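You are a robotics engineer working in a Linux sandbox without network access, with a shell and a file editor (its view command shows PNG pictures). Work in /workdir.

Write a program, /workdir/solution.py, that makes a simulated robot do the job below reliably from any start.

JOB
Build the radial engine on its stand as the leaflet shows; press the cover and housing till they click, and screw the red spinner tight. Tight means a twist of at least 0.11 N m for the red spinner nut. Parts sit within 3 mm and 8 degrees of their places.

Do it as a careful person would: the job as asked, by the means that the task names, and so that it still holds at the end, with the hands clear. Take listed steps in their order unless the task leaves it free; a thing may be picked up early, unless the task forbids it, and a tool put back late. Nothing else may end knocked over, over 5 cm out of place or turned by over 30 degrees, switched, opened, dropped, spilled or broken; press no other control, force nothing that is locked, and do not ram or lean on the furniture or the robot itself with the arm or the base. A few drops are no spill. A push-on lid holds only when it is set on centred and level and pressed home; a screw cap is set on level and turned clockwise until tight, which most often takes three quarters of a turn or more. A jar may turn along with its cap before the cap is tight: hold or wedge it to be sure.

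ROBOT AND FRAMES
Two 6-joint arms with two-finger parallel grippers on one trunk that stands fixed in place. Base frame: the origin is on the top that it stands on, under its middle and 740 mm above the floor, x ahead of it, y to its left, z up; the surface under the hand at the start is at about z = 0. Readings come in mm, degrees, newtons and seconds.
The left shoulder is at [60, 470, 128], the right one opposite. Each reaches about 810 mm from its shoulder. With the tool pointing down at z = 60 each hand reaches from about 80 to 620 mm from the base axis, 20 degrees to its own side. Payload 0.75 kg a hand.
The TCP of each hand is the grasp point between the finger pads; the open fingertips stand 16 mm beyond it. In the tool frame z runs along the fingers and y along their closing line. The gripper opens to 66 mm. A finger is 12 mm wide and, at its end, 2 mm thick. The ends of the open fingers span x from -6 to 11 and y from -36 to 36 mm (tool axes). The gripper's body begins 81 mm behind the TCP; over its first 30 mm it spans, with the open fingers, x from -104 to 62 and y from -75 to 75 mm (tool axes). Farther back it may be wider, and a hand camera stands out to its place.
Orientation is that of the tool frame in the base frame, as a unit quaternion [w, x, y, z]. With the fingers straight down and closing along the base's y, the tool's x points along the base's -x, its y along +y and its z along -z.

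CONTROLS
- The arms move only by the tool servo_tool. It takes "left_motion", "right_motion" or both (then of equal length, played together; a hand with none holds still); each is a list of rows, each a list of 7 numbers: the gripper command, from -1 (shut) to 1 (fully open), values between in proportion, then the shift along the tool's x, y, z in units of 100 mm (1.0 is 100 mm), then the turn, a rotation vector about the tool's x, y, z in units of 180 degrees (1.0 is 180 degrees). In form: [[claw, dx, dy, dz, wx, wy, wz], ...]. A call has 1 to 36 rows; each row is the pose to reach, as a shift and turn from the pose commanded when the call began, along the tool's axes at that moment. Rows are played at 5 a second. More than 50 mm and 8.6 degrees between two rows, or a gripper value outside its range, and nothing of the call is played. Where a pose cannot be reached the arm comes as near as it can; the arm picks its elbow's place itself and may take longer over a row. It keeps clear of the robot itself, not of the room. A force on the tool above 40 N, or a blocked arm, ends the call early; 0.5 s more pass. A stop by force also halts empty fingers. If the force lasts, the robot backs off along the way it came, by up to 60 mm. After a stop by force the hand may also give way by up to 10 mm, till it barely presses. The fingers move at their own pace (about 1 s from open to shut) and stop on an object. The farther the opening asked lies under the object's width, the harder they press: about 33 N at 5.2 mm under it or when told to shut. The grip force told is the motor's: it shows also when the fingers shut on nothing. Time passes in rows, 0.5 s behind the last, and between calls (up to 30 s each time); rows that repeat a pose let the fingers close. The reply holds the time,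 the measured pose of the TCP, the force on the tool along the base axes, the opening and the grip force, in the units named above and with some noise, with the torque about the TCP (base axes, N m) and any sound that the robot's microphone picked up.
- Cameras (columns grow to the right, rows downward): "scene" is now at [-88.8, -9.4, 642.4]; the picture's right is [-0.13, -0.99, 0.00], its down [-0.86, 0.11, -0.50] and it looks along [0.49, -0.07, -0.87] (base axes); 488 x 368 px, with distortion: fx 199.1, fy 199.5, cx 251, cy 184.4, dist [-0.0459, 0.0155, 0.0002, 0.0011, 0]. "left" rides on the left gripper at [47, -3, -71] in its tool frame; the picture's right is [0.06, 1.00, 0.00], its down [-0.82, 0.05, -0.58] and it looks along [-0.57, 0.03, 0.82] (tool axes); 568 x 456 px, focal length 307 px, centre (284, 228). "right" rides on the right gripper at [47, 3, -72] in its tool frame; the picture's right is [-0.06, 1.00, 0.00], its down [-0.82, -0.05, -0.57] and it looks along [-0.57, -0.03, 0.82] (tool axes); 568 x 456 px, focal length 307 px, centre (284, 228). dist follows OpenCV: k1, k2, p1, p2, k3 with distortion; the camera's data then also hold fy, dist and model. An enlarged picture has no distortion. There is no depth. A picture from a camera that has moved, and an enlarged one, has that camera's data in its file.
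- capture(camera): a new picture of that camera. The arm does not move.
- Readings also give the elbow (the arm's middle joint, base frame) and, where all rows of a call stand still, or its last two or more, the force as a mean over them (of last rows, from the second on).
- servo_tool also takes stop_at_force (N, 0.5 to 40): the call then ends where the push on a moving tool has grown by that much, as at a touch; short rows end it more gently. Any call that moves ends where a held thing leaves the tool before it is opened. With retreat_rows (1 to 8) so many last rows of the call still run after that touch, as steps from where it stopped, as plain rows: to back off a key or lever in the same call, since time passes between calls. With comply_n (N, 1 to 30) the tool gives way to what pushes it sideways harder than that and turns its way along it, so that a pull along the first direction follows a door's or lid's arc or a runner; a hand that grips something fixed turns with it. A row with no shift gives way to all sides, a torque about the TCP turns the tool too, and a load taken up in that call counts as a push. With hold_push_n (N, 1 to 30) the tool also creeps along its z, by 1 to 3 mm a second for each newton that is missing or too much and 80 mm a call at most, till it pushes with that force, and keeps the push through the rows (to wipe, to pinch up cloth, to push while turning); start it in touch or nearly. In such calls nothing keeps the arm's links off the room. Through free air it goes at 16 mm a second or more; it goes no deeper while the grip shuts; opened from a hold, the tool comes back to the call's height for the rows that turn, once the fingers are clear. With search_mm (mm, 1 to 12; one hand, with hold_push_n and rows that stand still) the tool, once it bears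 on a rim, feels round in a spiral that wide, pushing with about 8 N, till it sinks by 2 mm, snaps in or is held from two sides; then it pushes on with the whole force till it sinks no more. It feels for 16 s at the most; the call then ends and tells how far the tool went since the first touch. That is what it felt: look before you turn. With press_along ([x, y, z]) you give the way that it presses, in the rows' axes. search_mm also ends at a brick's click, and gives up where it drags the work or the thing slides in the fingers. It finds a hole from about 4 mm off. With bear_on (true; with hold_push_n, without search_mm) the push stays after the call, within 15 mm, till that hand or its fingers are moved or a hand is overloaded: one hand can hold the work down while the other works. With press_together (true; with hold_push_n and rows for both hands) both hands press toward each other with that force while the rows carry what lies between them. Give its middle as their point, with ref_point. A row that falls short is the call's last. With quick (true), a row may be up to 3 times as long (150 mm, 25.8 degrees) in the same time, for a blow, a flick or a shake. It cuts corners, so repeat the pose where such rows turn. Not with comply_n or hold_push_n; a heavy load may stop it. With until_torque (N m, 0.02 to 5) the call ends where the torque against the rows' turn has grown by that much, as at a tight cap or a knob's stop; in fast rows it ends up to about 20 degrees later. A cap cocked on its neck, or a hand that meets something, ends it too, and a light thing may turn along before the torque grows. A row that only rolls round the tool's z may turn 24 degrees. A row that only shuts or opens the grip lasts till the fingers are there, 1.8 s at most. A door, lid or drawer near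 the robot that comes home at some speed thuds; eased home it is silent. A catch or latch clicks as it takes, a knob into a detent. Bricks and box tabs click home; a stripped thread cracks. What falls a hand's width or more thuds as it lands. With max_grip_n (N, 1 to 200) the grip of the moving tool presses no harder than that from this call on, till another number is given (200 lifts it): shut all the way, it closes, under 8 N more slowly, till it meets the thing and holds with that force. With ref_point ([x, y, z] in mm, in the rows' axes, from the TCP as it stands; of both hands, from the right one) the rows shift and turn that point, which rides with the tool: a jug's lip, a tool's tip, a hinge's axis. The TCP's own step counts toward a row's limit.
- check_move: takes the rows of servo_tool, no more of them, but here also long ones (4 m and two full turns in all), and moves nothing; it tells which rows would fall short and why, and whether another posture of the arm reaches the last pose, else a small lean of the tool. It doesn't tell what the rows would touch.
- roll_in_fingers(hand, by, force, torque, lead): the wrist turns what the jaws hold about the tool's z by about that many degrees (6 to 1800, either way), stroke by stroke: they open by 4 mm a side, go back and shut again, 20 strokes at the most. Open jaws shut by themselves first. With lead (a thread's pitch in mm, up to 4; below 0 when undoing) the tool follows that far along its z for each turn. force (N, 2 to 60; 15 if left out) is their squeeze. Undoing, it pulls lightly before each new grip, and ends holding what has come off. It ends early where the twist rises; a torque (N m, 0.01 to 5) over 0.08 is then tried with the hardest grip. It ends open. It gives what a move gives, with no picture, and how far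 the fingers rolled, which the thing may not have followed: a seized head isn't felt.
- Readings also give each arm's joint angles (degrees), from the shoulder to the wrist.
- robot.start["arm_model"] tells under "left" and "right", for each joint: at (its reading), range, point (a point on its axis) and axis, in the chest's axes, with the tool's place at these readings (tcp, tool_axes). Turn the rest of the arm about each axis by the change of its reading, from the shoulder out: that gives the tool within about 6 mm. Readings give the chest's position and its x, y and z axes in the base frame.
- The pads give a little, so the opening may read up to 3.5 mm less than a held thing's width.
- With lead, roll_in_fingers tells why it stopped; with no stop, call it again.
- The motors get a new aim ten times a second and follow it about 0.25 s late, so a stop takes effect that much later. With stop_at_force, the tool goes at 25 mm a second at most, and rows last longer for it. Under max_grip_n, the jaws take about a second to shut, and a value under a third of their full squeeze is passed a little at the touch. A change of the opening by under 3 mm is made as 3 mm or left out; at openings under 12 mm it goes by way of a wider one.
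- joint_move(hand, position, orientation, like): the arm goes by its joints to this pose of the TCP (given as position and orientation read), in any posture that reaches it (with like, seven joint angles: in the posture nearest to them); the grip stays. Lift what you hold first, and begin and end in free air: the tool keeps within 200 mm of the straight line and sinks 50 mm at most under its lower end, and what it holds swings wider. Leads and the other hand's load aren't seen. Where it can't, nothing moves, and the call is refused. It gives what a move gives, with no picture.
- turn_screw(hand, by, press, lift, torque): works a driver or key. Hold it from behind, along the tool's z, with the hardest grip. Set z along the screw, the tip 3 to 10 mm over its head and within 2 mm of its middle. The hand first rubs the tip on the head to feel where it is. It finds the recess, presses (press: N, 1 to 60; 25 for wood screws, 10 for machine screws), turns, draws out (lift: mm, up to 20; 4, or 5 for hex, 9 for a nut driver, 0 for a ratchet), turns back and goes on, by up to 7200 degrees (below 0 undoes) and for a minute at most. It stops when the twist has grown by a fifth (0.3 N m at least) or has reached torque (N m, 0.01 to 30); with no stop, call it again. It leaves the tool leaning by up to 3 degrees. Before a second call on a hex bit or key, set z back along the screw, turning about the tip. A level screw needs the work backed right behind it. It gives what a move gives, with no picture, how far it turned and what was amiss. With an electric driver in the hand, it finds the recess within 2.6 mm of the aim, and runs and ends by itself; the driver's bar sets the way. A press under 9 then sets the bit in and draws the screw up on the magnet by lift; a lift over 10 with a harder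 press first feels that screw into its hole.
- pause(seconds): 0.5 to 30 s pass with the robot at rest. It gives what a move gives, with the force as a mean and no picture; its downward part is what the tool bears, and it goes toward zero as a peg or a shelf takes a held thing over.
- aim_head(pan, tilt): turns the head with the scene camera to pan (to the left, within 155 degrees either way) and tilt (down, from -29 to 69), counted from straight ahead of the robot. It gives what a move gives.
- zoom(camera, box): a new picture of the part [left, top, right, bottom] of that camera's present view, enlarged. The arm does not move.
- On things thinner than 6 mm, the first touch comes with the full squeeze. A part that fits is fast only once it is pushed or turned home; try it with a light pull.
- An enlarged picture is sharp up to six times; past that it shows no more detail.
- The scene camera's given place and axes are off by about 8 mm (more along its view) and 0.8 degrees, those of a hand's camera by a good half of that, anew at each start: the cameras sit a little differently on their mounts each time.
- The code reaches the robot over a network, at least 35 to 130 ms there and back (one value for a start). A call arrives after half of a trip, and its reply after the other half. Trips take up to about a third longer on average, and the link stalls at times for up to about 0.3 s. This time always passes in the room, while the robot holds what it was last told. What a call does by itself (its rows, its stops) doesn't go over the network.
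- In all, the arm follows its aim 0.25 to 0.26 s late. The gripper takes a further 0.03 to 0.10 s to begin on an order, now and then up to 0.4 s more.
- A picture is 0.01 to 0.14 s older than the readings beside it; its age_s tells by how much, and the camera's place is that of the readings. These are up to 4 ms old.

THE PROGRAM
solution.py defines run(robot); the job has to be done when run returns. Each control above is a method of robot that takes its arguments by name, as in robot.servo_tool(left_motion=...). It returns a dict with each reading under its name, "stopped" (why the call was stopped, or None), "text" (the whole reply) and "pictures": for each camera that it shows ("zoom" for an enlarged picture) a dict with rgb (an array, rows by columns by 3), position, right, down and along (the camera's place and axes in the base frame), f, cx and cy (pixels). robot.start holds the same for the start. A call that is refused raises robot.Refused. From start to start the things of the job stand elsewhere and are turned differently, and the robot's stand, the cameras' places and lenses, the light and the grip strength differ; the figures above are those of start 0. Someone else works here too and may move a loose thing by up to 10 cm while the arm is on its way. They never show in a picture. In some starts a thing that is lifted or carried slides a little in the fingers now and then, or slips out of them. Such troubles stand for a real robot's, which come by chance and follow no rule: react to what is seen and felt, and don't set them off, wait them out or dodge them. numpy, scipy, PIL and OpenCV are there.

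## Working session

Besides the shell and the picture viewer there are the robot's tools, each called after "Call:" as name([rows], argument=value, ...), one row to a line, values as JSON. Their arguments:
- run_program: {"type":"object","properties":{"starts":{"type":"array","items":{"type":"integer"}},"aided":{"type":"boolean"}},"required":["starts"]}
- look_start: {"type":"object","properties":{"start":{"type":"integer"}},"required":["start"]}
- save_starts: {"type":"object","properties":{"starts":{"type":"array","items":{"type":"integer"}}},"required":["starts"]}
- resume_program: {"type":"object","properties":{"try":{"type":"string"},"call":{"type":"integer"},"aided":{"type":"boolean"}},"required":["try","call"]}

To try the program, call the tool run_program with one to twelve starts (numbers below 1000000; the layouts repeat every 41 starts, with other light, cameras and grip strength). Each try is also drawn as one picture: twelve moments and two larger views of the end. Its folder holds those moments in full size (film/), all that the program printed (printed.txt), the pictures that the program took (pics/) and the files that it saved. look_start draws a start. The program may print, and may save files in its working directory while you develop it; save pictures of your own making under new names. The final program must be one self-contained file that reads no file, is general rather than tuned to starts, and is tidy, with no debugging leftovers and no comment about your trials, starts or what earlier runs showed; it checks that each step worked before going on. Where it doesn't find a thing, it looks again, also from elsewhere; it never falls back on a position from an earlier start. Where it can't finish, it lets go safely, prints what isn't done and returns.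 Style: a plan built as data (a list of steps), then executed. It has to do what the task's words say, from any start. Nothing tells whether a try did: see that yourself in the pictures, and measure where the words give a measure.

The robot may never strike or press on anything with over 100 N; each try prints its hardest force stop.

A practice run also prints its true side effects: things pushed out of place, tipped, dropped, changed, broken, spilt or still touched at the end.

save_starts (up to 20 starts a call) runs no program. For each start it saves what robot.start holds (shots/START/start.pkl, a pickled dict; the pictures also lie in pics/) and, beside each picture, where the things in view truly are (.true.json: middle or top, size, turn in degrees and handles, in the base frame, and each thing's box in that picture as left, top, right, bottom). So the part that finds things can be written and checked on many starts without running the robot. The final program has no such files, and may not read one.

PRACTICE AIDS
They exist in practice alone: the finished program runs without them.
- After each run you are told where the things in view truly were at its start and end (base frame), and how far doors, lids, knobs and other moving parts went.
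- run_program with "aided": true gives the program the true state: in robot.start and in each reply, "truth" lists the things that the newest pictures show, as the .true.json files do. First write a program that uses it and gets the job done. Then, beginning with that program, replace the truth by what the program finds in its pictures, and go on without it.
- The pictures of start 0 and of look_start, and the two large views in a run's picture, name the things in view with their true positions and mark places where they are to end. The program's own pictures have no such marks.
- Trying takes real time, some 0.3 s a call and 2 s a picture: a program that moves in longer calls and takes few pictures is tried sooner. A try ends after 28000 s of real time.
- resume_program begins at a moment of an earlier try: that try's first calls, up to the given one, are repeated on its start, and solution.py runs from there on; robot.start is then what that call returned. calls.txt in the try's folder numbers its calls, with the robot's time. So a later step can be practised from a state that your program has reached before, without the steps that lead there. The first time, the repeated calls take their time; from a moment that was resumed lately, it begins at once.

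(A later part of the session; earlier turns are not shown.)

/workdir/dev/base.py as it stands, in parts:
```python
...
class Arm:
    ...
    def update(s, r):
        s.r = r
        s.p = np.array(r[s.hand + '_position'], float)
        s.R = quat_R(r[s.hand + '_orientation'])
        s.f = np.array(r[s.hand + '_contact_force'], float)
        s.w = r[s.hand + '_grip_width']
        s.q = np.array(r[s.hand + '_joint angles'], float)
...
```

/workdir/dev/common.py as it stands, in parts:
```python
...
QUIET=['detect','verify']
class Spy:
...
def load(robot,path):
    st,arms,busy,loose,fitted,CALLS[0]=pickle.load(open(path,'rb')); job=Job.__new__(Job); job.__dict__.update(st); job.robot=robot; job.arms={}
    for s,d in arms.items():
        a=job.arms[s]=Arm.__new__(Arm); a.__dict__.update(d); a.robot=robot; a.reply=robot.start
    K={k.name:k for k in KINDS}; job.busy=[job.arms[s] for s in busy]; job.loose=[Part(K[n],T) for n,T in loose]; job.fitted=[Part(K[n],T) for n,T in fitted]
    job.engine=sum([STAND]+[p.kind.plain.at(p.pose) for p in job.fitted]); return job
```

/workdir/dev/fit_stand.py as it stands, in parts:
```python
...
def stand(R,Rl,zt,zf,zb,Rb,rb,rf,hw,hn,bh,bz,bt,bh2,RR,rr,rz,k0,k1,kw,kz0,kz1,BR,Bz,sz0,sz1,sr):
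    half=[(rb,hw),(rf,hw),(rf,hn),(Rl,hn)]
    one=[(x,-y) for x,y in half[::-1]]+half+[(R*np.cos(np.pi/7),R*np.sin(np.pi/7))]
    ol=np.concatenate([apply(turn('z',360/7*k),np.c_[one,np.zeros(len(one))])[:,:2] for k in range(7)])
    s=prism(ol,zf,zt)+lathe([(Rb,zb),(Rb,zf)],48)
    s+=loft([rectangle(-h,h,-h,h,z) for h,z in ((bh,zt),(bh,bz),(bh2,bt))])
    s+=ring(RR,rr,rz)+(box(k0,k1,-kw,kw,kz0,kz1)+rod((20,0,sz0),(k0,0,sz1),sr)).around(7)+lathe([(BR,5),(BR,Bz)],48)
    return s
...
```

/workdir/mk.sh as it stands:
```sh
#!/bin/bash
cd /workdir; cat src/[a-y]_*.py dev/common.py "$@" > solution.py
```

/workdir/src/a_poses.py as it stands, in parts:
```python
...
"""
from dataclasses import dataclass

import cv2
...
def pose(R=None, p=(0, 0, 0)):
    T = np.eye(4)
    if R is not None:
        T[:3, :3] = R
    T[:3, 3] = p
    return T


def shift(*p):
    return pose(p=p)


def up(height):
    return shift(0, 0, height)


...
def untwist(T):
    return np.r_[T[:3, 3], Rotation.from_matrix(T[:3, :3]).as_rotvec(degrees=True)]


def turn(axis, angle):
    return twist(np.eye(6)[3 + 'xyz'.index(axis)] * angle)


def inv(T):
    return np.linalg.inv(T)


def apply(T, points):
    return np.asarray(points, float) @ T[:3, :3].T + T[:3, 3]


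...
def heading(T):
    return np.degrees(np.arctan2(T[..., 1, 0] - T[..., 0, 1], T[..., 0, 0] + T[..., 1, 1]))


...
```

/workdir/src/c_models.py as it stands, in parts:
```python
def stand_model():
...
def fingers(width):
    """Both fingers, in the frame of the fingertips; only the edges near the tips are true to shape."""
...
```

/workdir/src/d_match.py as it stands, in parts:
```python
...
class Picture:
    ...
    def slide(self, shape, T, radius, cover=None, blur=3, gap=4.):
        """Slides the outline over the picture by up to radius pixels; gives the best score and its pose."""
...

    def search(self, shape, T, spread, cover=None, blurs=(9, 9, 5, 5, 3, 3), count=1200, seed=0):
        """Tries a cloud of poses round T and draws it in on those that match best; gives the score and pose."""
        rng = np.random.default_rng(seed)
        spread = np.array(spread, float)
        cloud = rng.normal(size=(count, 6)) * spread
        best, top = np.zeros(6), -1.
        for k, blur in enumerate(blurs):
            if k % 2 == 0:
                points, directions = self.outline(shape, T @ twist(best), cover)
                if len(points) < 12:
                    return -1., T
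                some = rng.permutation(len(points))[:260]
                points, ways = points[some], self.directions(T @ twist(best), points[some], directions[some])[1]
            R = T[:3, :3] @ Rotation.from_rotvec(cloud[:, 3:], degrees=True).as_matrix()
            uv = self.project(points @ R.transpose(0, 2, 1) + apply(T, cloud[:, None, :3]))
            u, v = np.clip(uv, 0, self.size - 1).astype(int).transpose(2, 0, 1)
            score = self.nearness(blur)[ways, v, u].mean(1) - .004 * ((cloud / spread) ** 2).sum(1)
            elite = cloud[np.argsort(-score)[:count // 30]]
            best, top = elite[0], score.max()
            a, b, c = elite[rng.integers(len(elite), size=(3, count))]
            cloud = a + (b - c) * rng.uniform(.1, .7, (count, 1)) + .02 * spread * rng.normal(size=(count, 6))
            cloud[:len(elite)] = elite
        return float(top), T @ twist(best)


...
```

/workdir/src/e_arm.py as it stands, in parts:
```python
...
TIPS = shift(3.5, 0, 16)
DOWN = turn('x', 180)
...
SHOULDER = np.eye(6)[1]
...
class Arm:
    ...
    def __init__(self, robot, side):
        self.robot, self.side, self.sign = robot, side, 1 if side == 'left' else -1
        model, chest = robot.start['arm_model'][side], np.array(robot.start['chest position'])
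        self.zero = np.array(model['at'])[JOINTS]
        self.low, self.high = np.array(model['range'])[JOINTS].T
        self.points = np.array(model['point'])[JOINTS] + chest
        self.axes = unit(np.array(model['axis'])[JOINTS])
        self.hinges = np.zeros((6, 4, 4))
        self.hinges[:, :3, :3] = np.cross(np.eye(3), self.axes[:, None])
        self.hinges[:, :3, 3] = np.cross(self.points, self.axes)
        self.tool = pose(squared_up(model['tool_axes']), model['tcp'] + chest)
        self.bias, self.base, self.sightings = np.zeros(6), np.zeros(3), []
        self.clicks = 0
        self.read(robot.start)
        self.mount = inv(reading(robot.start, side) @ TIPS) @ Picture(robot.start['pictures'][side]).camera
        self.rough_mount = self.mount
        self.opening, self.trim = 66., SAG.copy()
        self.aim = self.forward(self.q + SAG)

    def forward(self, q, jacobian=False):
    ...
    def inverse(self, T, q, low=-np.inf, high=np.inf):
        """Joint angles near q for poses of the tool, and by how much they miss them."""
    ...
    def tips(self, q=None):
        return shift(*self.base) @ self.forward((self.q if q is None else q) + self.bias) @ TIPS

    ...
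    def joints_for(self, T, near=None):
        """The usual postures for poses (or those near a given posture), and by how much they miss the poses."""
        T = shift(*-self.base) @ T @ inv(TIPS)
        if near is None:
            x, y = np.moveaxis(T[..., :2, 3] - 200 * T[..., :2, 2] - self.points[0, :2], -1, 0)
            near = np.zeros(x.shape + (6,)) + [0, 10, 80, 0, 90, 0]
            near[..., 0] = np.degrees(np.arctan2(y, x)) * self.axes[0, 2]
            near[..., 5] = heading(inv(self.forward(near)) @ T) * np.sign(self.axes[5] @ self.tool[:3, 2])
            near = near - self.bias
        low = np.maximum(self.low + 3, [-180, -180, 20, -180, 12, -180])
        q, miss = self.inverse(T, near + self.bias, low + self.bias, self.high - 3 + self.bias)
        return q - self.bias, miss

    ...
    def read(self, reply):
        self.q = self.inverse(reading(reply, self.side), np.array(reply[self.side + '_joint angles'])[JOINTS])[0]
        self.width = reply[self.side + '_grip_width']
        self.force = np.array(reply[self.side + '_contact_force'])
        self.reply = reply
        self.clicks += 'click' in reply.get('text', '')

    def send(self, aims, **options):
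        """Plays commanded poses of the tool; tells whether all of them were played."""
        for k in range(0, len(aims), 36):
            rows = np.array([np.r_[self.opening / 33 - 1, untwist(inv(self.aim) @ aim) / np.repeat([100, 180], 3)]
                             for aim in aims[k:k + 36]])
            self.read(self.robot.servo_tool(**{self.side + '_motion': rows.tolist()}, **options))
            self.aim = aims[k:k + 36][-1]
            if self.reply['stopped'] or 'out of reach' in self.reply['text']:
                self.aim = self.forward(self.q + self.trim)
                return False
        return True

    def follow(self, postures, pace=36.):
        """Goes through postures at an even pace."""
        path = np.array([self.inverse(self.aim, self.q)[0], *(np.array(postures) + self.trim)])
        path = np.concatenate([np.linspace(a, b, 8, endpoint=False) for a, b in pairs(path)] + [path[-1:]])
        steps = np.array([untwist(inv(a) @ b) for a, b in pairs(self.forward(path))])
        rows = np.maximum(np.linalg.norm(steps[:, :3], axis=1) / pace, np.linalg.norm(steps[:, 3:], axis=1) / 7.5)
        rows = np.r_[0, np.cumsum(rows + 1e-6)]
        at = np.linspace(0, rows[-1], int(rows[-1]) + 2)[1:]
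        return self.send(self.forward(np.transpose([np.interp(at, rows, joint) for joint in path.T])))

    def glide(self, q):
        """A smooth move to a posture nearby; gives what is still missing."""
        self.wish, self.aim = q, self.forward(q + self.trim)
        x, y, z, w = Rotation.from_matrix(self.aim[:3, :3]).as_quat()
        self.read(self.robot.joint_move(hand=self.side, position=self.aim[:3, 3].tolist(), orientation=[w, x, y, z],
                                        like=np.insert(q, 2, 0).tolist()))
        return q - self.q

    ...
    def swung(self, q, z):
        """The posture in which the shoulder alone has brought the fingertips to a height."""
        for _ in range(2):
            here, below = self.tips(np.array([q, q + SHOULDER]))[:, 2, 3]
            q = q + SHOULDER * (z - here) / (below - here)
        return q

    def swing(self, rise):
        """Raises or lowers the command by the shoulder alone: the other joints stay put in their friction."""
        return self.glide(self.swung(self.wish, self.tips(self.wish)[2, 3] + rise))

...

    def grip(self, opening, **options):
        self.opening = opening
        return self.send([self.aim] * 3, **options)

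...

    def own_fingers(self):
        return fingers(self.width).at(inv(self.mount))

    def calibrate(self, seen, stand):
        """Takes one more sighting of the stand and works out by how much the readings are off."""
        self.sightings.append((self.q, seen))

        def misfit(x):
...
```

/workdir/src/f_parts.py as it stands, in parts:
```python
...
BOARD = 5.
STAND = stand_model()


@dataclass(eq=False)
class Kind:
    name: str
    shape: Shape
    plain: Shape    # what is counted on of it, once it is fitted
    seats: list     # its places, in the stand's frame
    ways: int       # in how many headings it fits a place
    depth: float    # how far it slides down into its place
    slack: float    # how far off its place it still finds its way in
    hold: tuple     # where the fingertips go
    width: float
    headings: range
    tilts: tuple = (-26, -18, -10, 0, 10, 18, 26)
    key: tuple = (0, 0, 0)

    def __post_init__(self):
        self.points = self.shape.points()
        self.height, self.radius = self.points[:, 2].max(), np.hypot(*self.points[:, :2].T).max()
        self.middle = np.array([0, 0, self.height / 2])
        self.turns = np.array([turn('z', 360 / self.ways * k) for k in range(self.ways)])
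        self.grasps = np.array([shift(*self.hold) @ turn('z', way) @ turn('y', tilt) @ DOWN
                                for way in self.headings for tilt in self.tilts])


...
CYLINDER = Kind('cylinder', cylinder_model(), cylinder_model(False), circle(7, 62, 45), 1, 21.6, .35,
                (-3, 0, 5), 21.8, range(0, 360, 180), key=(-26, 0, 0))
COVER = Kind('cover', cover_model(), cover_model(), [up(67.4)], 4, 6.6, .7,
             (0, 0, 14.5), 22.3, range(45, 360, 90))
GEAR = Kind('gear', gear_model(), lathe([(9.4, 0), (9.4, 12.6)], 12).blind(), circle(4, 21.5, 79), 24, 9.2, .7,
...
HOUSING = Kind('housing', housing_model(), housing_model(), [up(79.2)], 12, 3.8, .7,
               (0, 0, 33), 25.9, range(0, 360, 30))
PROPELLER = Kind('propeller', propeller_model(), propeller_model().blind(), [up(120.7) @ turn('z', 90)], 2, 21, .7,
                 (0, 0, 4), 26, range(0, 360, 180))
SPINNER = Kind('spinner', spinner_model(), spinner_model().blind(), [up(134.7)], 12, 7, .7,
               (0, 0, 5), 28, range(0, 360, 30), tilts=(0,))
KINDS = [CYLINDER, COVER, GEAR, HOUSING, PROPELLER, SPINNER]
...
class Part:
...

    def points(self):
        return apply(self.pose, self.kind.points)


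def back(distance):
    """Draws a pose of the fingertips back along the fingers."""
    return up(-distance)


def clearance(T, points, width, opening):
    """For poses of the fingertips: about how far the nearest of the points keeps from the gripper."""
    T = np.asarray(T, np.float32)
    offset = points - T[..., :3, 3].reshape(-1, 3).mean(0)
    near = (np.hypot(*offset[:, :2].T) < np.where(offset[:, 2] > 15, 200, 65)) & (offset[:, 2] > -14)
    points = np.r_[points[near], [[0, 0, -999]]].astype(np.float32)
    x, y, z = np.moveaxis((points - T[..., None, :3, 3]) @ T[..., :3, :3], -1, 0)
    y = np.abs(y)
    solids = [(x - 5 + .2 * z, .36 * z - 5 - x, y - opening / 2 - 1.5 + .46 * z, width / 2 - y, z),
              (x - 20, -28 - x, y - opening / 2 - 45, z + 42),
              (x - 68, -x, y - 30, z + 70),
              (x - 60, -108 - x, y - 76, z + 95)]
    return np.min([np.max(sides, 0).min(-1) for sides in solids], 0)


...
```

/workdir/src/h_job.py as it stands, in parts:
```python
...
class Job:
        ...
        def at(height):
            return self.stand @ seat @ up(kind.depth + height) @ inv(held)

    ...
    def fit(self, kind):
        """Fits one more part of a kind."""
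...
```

```bash
cd /workdir && ls runs/029_start2/*.pkl; cat > dev/x12.py <<'E'
def run(robot):
    robot=Spy(robot); job=load(robot,'/workdir/runs/029_start2/s_690.pkl')
    QUIET.extend(['see_engine','sight'])
    kind=SPINNER; arm=job.arms['left']; held,seat=job.x
    def truth(full=False):
        robot.capture(camera='scene'); d={t['name'][-9:]:t for t in robot.truth}
        r=[d[k]['yaw'] if k in d else 0 for k in ('inner nut','propeller','r housing','ase cover','ine stand')]
        return r,(r[0]-r[2]+180)%360-180
    def roll(by,pace,hold=0,**k):
        n=int(abs(by)/pace)+1
        return arm.send([arm.aim@turn('z',by*min(i+1,n)/n) for i in range(n+hold)],**k)
    def log(): print('    ',arm.q[5].round(1),(arm.inverse(arm.aim,arm.q)[0][5]-arm.q[5]).round(2),arm.reply['left_moment'][2],arm.force,truth(),untwist(inv(job.stand@seat)@arm.tips())[2].round(1))
    arm.grip(38); arm.wish=arm.inverse(arm.aim,arm.q)[0]-arm.trim; arm.swing(24); log(); arm.swing(-12); log(); arm.grip(0); log()
    for k in range(6):
        arm.swing(-2.5); log()
        if arm.force[2]>16: break
    for k in range(16):
        roll(5,1.3,5); log()
E
./mk.sh dev/x12.py; python3 -c "import solution"
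```

```text
runs/029_start2/s_669.pkl
runs/029_start2/s_690.pkl
```

Call:
resume_program(try="029_start2", call=690, aided=true)

```text
start 2: the program ran to its end; ended at 736 s after 51 calls; force stops 0; side effects: radial spinner is still touched; picture: runs/030_start2/film.png
truly, at the start (base frame, mm): finned cylinder middle [517.0, 390.0, 17.0], turned 165.0 degrees; finned cylinder middle [437.0, 355.0, 18.0], turned 93.0 degrees; finned cylinder middle [436.0, 231.0, 18.0], turned -16.0 degrees; finned cylinder middle [471.0, 284.0, 18.0], turned -25.0 degrees; finned cylinder middle [325.0, 306.0, 18.0], turned 59.0 degrees; finned cylinder middle [387.0, 171.0, 18.0], turned -47.0 degrees; finned cylinder middle [245.0, 377.0, 18.0], turned 38.0 degrees; planet gear middle [484.0, -105.0, 12.0], turned -162.0 degrees; planet gear middle [516.0, -236.0, 12.0], turned 149.0 degrees; planet gear middle [350.0, -405.0, 12.0], turned -73.0 degrees; wooden propeller middle [212.0, -173.0, 12.0], turned -40.0 degrees; crankcase cover middle [445.0, -190.0, 18.0], turned -90.0 degrees; blue gear housing middle [438.0, -427.0, 35.0], turned 80.0 degrees; red spinner nut middle [194.0, -5.0, 21.0], turned 106.0 degrees; engine stand middle [372.0, 15.0, 40.0], turned -90.0 degrees; cream work board middle [355.0, 15.0, 3.0], turned -90.0 degrees
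truly, at the end (base frame, mm): finned cylinder middle [358.0, -43.0, 58.0], turned -103.0 degrees; finned cylinder middle [411.0, 64.0, 58.0], turned 50.0 degrees; finned cylinder middle [359.0, 77.0, 58.0], turned 102.0 degrees; finned cylinder middle [316.0, -9.0, 58.0], turned -155.0 degrees; finned cylinder middle [317.0, 44.0, 58.0], turned 153.0 degrees; finned cylinder middle [434.0, 16.0, 58.0], turned -1.0 degrees; finned cylinder middle [410.0, -32.0, 58.0], turned -53.0 degrees; wooden propeller middle [372.0, 17.0, 127.0], turned -44.0 degrees; crankcase cover middle [372.0, 17.0, 80.0], turned 177.0 degrees; blue gear housing middle [372.0, 17.0, 110.0], turned -25.0 degrees; red spinner nut middle [372.0, 17.0, 150.0], turned 82.0 degrees; engine stand middle [374.0, 17.0, 40.0], turned -91.0 degrees; cream work board middle [356.0, 15.0, 3.0], turned -90.0 degrees; grass pack middle [241.0, -655.0, 12.0], turned -91.0 degrees; putty pack middle [309.0, -655.0, 14.0], turned -90.0 degrees; radial engine leaflet middle [639.0, 95.0, 133.0], turned -90.0 degrees
   [691] grip (38,) 37.8
     159.8 0.15 -0.08 [  7.9 -11.6   0.6] ([159.0, 9.0, 29.0, 179.0, -91.0], 130.0) 12.6
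     159.8 0.15 -0.12 [ 5.9 -9.3  4.6] ([159.0, 9.0, 29.0, 179.0, -91.0], 130.0) 11.4
   [696] grip (0,) 26.0
     160.1 -0.08 -0.08 [-9.8 14.3 -2. ] ([159.0, 9.0, 29.0, 179.0, -91.0], 130.0) 11.8
     159.9 0.07 -0.05 [-2.7  3.1 -0.9] ([159.0, 9.0, 29.0, 179.0, -91.0], 130.0) 11.9
     160.1 -0.1 -0.04 [ 3.4 -5.3  7.4] ([159.0, 9.0, 29.0, 179.0, -91.0], 130.0) 11.8
     160.1 -0.07 0.09 [-10.   12.9   0.8] ([159.0, 9.0, 29.0, 179.0, -91.0], 130.0) 11.6
     160.1 -0.07 0.11 [-1.   0.1  6.3] ([159.0, 9.0, 29.0, 179.0, -91.0], 130.0) 11.7
     160.1 -0.07 0.09 [-4.4  5.5  6.8] ([159.0, 9.0, 29.0, 179.0, -91.0], 130.0) 11.6
     159.9 0.1 0.1 [-10.1  13.1   4.5] ([159.0, 9.0, 29.0, 179.0, -91.0], 130.0) 11.5
     155.5 -0.52 0.18 [-10.   14.3   4.4] ([155.0, 9.0, 29.0, 179.0, -91.0], 126.0) 11.5
     150.6 -0.59 0.16 [ 3.6 -4.9 14.8] ([150.0, 8.0, 28.0, 179.0, -91.0], 122.0) 11.5
     145.6 -0.6 0.17 [ 3.2 -5.5 15.8] ([145.0, 6.0, 26.0, 178.0, -91.0], 119.0) 11.4
     140.7 -0.67 0.16 [-10.   12.4   5.9] ([139.0, 3.0, 23.0, 177.0, -91.0], 116.0) 11.4
     135.5 -0.48 0.19 [-8.6 11.   4.8] ([134.0, 0.0, 20.0, 177.0, -91.0], 114.0) 11.5
     130.4 -0.42 0.19 [-8.5 12.2  4.2] ([129.0, -4.0, 17.0, 177.0, -91.0], 112.0) 11.5
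     125.3 -0.31 0.13 [ 0.1  0.5 10.1] ([124.0, -7.0, 13.0, 177.0, -91.0], 111.0) 11.5
     120.5 -0.52 0.16 [ 0.1  0.8 10.1] ([119.0, -10.0, 10.0, 177.0, -91.0], 109.0) 11.6
     115.4 -0.4 0.19 [-8.6 12.4  4.3] ([114.0, -14.0, 7.0, 177.0, -91.0], 107.0) 11.5
     110.2 -0.24 0.21 [-4.5  6.6  8.1] ([109.0, -18.0, 3.0, 177.0, -91.0], 106.0) 11.5
     105.4 -0.46 0.17 [ 0.5 -1.7 11.2] ([105.0, -22.0, -2.0, 177.0, -91.0], 107.0) 11.6
     100.1 -0.11 0.17 [ 2.  -4.3 12.3] ([100.0, -26.0, -6.0, 177.0, -91.0], 106.0) 11.7
     95.5 -0.56 0.18 [-8.6 10.9  4.8] ([96.0, -30.0, -11.0, 177.0, -91.0], 107.0) 11.6
     90.3 -0.33 0.21 [ 5.6 -8.4 14.3] ([91.0, -35.0, -16.0, 177.0, -91.0], 107.0) 11.7
     85.7 -0.72 0.14 [ 6.  -7.9 15.7] ([87.0, -39.0, -20.0, 177.0, -91.0], 107.0) 11.9
     80.5 -0.51 0.13 [ 4.6 -7.9 14.1] ([82.0, -44.0, -25.0, 177.0, -91.0], 107.0) 12.0
```

```bash
cd /workdir && python3 - <<'E'
s=open('dev/x12.py').read()
s=s[:s.index("    arm.grip(38); arm.wish")]+'''    for f in (0,10,20,28):
        o=dict(hold_push_n=f) if f else {}
        if f: arm.send([arm.aim]*12,**o)
        print('push',f); log()
        for k in range(6):
            roll(10,2,0,**o); log()
'''
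open('dev/x12.py','w').write(s)
E
./mk.sh dev/x12.py; python3 -c "import solution"
```

```text
(no output)
```

Call:
resume_program(try="029_start2", call=690, aided=true)

```text
start 2: the program ran to its end; ended at 741 s after 55 calls; force stops 0; side effects: radial nose is still touched; radial propeller is still touched; radial spinner is still touched; picture: runs/031_start2/film.png
truly, at the start (base frame, mm): finned cylinder middle [517.0, 390.0, 17.0], turned 165.0 degrees; finned cylinder middle [437.0, 355.0, 18.0], turned 93.0 degrees; finned cylinder middle [436.0, 231.0, 18.0], turned -16.0 degrees; finned cylinder middle [471.0, 284.0, 18.0], turned -25.0 degrees; finned cylinder middle [325.0, 306.0, 18.0], turned 59.0 degrees; finned cylinder middle [387.0, 171.0, 18.0], turned -47.0 degrees; finned cylinder middle [245.0, 377.0, 18.0], turned 38.0 degrees; planet gear middle [484.0, -105.0, 12.0], turned -162.0 degrees; planet gear middle [516.0, -236.0, 12.0], turned 149.0 degrees; planet gear middle [350.0, -405.0, 12.0], turned -73.0 degrees; wooden propeller middle [212.0, -173.0, 12.0], turned -40.0 degrees; crankcase cover middle [445.0, -190.0, 18.0], turned -90.0 degrees; blue gear housing middle [438.0, -427.0, 35.0], turned 80.0 degrees; red spinner nut middle [194.0, -5.0, 21.0], turned 106.0 degrees; engine stand middle [372.0, 15.0, 40.0], turned -90.0 degrees; cream work board middle [355.0, 15.0, 3.0], turned -90.0 degrees
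truly, at the end (base frame, mm): finned cylinder middle [358.0, -47.0, 57.0], turned -108.0 degrees; finned cylinder middle [421.0, 56.0, 58.0], turned 45.0 degrees; finned cylinder middle [370.0, 74.0, 57.0], turned 97.0 degrees; finned cylinder middle [320.0, -9.0, 57.0], turned -160.0 degrees; finned cylinder middle [325.0, 44.0, 57.0], turned 149.0 degrees; finned cylinder middle [440.0, 6.0, 58.0], turned -6.0 degrees; finned cylinder middle [411.0, -40.0, 58.0], turned -58.0 degrees; wooden propeller middle [377.0, 12.0, 127.0], turned -143.0 degrees; crankcase cover middle [378.0, 12.0, 80.0], turned 172.0 degrees; blue gear housing middle [378.0, 12.0, 110.0], turned -100.0 degrees; red spinner nut middle [377.0, 12.0, 150.0], turned 6.0 degrees; engine stand middle [380.0, 12.0, 39.0], turned -96.0 degrees; cream work board middle [356.0, 15.0, 3.0], turned -90.0 degrees; grass pack middle [241.0, -655.0, 12.0], turned -91.0 degrees; putty pack middle [309.0, -655.0, 14.0], turned -90.0 degrees; radial engine leaflet middle [639.0, 95.0, 133.0], turned -90.0 degrees
], 130.0) -0.6
     150.5 -0.52 0.21 [-12.1  14.2  -0.6] ([150.0, 8.0, 28.0, 179.0, -91.0], 122.0) -0.8
     140.8 -0.8 0.24 [-7.4 10.4 -0.7] ([140.0, 4.0, 24.0, 178.0, -91.0], 116.0) -0.8
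     130.4 -0.46 0.26 [-1.5  0.5  0.4] ([131.0, 0.0, 20.0, 177.0, -91.0], 111.0) -0.7
     120.8 -0.77 0.2 [ 4.4 -7.5  5.2] ([121.0, -5.0, 15.0, 177.0, -91.0], 106.0) -0.6
     110.6 -0.59 0.25 [-2.1  1.6 -0.5] ([114.0, -12.0, 8.0, 177.0, -91.0], 106.0) -0.7
     100.6 -0.59 0.16 [  9.3 -13.6   8.2] ([110.0, -16.0, 3.0, 177.0, -91.0], 107.0) -0.7
push 10
     100.1 -0.1 0.0 [ 5.4 -7.9 13.3] ([110.0, -16.0, 4.0, 177.0, -91.0], 106.0) -1.2
     90.5 -0.46 0.2 [-9.4 12.   4.8] ([107.0, -19.0, 0.0, 177.0, -91.0], 107.0) -1.8
     80.3 -0.32 0.25 [-0.5  1.4 12.6] ([99.0, -28.0, -8.0, 177.0, -91.0], 107.0) -2.1
     70.4 -0.4 0.22 [-7.1  7.4 13. ] ([89.0, -37.0, -17.0, 177.0, -91.0], 106.0) -2.5
     60.4 -0.39 0.19 [-5.   6.4 13.2] ([80.0, -47.0, -26.0, 177.0, -91.0], 106.0) -2.6
     50.5 -0.5 0.27 [-1.7 -0.1 17.1] ([71.0, -56.0, -36.0, 176.0, -91.0], 107.0) -2.7
     40.5 -0.51 0.31 [-5.   5.3 14.1] ([62.0, -64.0, -45.0, 176.0, -91.0], 107.0) -2.8
push 20
     40.1 -0.14 0.15 [ 0.9 -1.2 26.5] ([60.0, -66.0, -47.0, 177.0, -91.0], 107.0) -3.6
     30.6 -0.59 0.35 [-2.   1.1 25. ] ([52.0, -73.0, -54.0, 176.0, -91.0], 106.0) -4.1
     21.0 -1.01 0.41 [-13.2  17.1  18.6] ([46.0, -78.0, -61.0, 176.0, -91.0], 107.0) -4.7
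   [724] servo_tool SAYS ['heard: pop, pop']
     11.0 -0.96 0.57 [-1.4 -0.3 27.3] ([40.0, -80.0, -66.0, 177.0, -91.0], 106.0) -6.8
     1.0 -1.03 0.59 [-2.2  2.4 27.6] ([35.0, -85.0, -72.0, 176.0, -92.0], 107.0) -8.3
     -9.6 -0.43 0.36 [-5.6  7.7 23.8] ([33.0, -86.0, -73.0, 175.0, -93.0], 106.0) -9.7
   [730] servo_tool SAYS ['heard: snap, snap']
     -19.6 -0.4 0.15 [-1.   2.5 25.4] ([33.0, -95.0, -74.0, 174.0, -94.0], 107.0) -15.7
push 28
     -19.9 -0.06 0.04 [-1.   2.6 31.9] ([33.0, -95.0, -74.0, 174.0, -94.0], 107.0) -15.9
     -29.3 -0.71 0.31 [-6.3 10.5 29.4] ([28.0, -101.0, -79.0, 173.0, -94.0], 107.0) -15.9
     -39.4 -0.62 0.35 [-10.7  15.9  24.1] ([21.0, -110.0, -85.0, 171.0, -95.0], 106.0) -15.7
     -49.4 -0.56 0.31 [-5.3  9.6 29.8] ([17.0, -115.0, -89.0, 172.0, -95.0], 106.0) -15.5
     -59.3 -0.68 0.24 [ 1.5 -0.3 33. ] ([14.0, -123.0, -93.0, 172.0, -96.0], 107.0) -15.2
     -69.5 -0.46 0.24 [-1.4  4.5 31. ] ([10.0, -133.0, -96.0, 172.0, -96.0], 106.0) -15.2
     -79.5 -0.55 0.28 [-4.8  5.7 30.5] ([6.0, -143.0, -100.0, 172.0, -96.0], 106.0) -15.2
```

```bash
cd /workdir && python3 - <<'E'
import json
for k in range(20):
    T=json.load(open(f'/workdir/shots/{k}/pics/000_scene.true.json'))['things']
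    print(k,[(t['name'][-7:],t['centre'],t['size'] if k<2 else '',t['yaw']) for t in T if 'leaflet' in t['name'] or 'board' in t['name']], [t['centre'][:2] for t in T if t['centre'][0]>535 and t['centre'][2]<40 and abs(t['centre'][1])<480])
E
grep -h -o "radial engine leaflet middle [^]]*]" -r runs/*/printed.txt 2>/dev/null | head -3
```

```text
0 [('k board', [355.0, 15.0, 3.0], [860.0, 330.0, 5.0], -90.0)] []
1 [] []
2 [('k board', [355.0, 15.0, 3.0], '', -90.0)] []
3 [] []
4 [] [[538.0, 364.0]]
5 [] []
6 [('k board', [355.0, 15.0, 3.0], '', -90.0)] []
7 [] []
8 [] [[583.0, 384.0]]
9 [] []
10 [] []
11 [] []
12 [] []
13 [] []
14 [] []
15 [] []
16 [] []
17 [] []
18 [] []
19 [] []
```

```bash
cd /workdir && cp -r src dev/src_v1 && python3 - <<'E'
p='src/e_arm.py'; s=open(p).read()
s=s.replace('''        self.clicks = 0
''','''        self.spin = np.sign(self.axes[5] @ self.tool[:3, 2])
        self.heard, self.load = Counter(), None
''')
s=s.replace(" * np.sign(self.axes[5] @ self.tool[:3, 2])\n            near"," * self.spin\n            near")
s=s.replace('''        self.force = np.array(reply[self.side + '_contact_force'])
        self.reply = reply
        self.clicks += 'click' in reply.get('text', '')
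''','''        self.torque = reply[self.side + '_moment'][2]
        self.reply = reply
        self.heard.update(re.findall(r'\\w+', ' '.join(re.findall('heard:(.*)', reply.get('text') or ''))))
''')
s=s.replace("self.aim = self.forward(self.q + self.trim)\n                return False","self.aim = self.forward(self.q)\n                return False")
s=s.replace('''        self.wish, self.aim = q, self.forward(q + self.trim)''','''        self.aim = self.forward(q + self.trim)''')
s=s.replace('''    def follow(self, postures, pace=36.):
        """Goes through postures at an even pace."""
        path = np.array([self.inverse(self.aim, self.q)[0], *(np.array(postures) + self.trim)])''','''    def wish(self):
        """The posture that the arm was last told to take."""
        return self.inverse(self.aim, self.q)[0] - self.trim

    def follow(self, postures, pace=36.):
        """Goes through postures at an even pace."""
        path = np.array([self.wish(), *postures]) + self.trim''')
a=s.index("    def swing("); b=s.index("    def grip(")
s=s[:a]+'''    def sink(self, depth):
        """Goes on down by the shoulder alone, so that the other joints stay put in their friction."""
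        self.glide(self.swung(self.wish(), self.tips(self.wish())[2, 3] - depth))

    def rise(self, height):
        """Goes up by the shoulder alone, by at least about this height."""
        self.glide(self.swung(self.wish(), self.tips()[2, 3] + height) - 2 * SHOULDER)

    def relax(self):
        self.glide(self.q)

    def roll(self, angle, pace, **options):
        """Turns the wrist clockwise, as seen from above; tells whether it got all the way."""
        angles = np.linspace(0, angle, int(abs(angle) / pace) + 2)[1:]
        return self.send([self.aim @ turn('z', a) for a in angles], **options)

    def room_to_roll(self, way=1):
        return way * (160 - way * self.spin * self.q[5])

    def push(self, force):
        self.send([self.aim] * 9, hold_push_n=force, press_along=(-self.tips()[2, :3]).tolist())

'''+s[b:]
s=s.replace('''    def own_fingers(self):
        return fingers(self.width).at(inv(self.mount))
''','''    def own_fingers(self):
        return fingers(self.width).at(inv(self.mount))

    def carried(self):
        """The pose of the part in the fingers."""
        return self.tips() @ self.load.pose
''')
open(p,'w').write(s)
p='src/a_poses.py'; s=open(p).read()
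s=s.replace("from dataclasses import dataclass\n","import re\nfrom collections import Counter\nfrom dataclasses import dataclass\n")
open(p,'w').write(s)
p='src/d_match.py'; s=open(p).read()
s=s.replace('''    def search(self, shape''','''    def sweep(self, shape, T, angles, radius, cover=None, blur=3):
        """Slides the outline in each of these headings; gives the best score and its pose."""
        return max((self.slide(shape, T @ turn('z', a), radius, cover, blur) for a in angles), key=lambda fit: fit[0])

    def search(self, shape''')
open(p,'w').write(s)
p='src/f_parts.py'; s=open(p).read()
s=s.replace('''STAND = stand_model()
''','''STAND = stand_model()
BACKDROP = np.array([(170 + .65 * z, y, z) for z in range(20, 280, 20) for y in range(-270, 280, 20)])
''')
s=s.replace('''    key: tuple = (0, 0, 0)
''','''    key: tuple = (0, 0, 0)    # the point of it that has to find the way in
    proud: float = 0    # how far it stands proud until it is pressed home
''')
s=s.replace('''        self.turns =''','''        self.rock = np.degrees(2 / np.abs(self.points[:, 1::-1]).max(0))
        self.turns =''')
s=s.replace("(0, 0, 14.5), 22.3, range(45, 360, 90))","(0, 0, 14.5), 22.3, range(45, 360, 90), proud=1.2)")
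s=s.replace("(0, 0, 33), 25.9, range(0, 360, 30))","(0, 0, 33), 25.9, range(0, 360, 30), proud=1.2)")
s=s.replace('''[up(134.7)], 12, 7, .7,
               (0, 0, 5), 28, range(0, 360, 30), tilts=(0,))''','''[up(134.7)], 12, 7, .5,
               (TIPS[0, 3], 0, 3), 28, range(0, 360, 30), tilts=(0,))''')
s=s.replace("shift(*self.hold) @ turn('z', way) @ turn('y', tilt) @ DOWN","turn('z', way) @ shift(*self.hold) @ turn('y', tilt) @ DOWN")
s=s.replace("(-3, 0, 5), 21.8, range(0, 360, 180), key=(-26, 0, 0))","(2, 0, 5), 21.8, range(0, 360, 180), key=(-26, 0, 0))")
s=s.replace('''    def points(self):
        return apply(self.pose, self.kind.points)


def back(distance):
    """Draws a pose of the fingertips back along the fingers."""
    return up(-distance)
''','''    def points(self):
        return apply(self.pose, self.kind.points)

    def middle(self):
        return apply(self.pose, self.kind.middle)

    def grasps(self):
        return self.pose @ turn('z', -heading(self.pose) * (self.kind.ways > 4)) @ self.kind.grasps
''')
s=s.replace("(x - 20, -28 - x, y - opening / 2 - 45, z + 42),","(x - 20, -28 - x, y - opening / 2 - 45, width / 2 - y, z + 42),")
open(p,'w').write(s)
E
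grep -n "hold" src/f_parts.py; sed -n '/^class Job/,/def in_hand/p' src/h_job.py | head -5
```

```text
1:# ---------------------------------------------------------------- the parts and the ways to hold them
17:    hold: tuple     # where the fingertips go
30:        self.grasps = np.array([turn('z', way) @ shift(*self.hold) @ turn('y', tilt) @ DOWN
class Job:
    """What is known of the bench, and the steps of the work."""

    def __init__(self, robot):
        self.robot = robot
```

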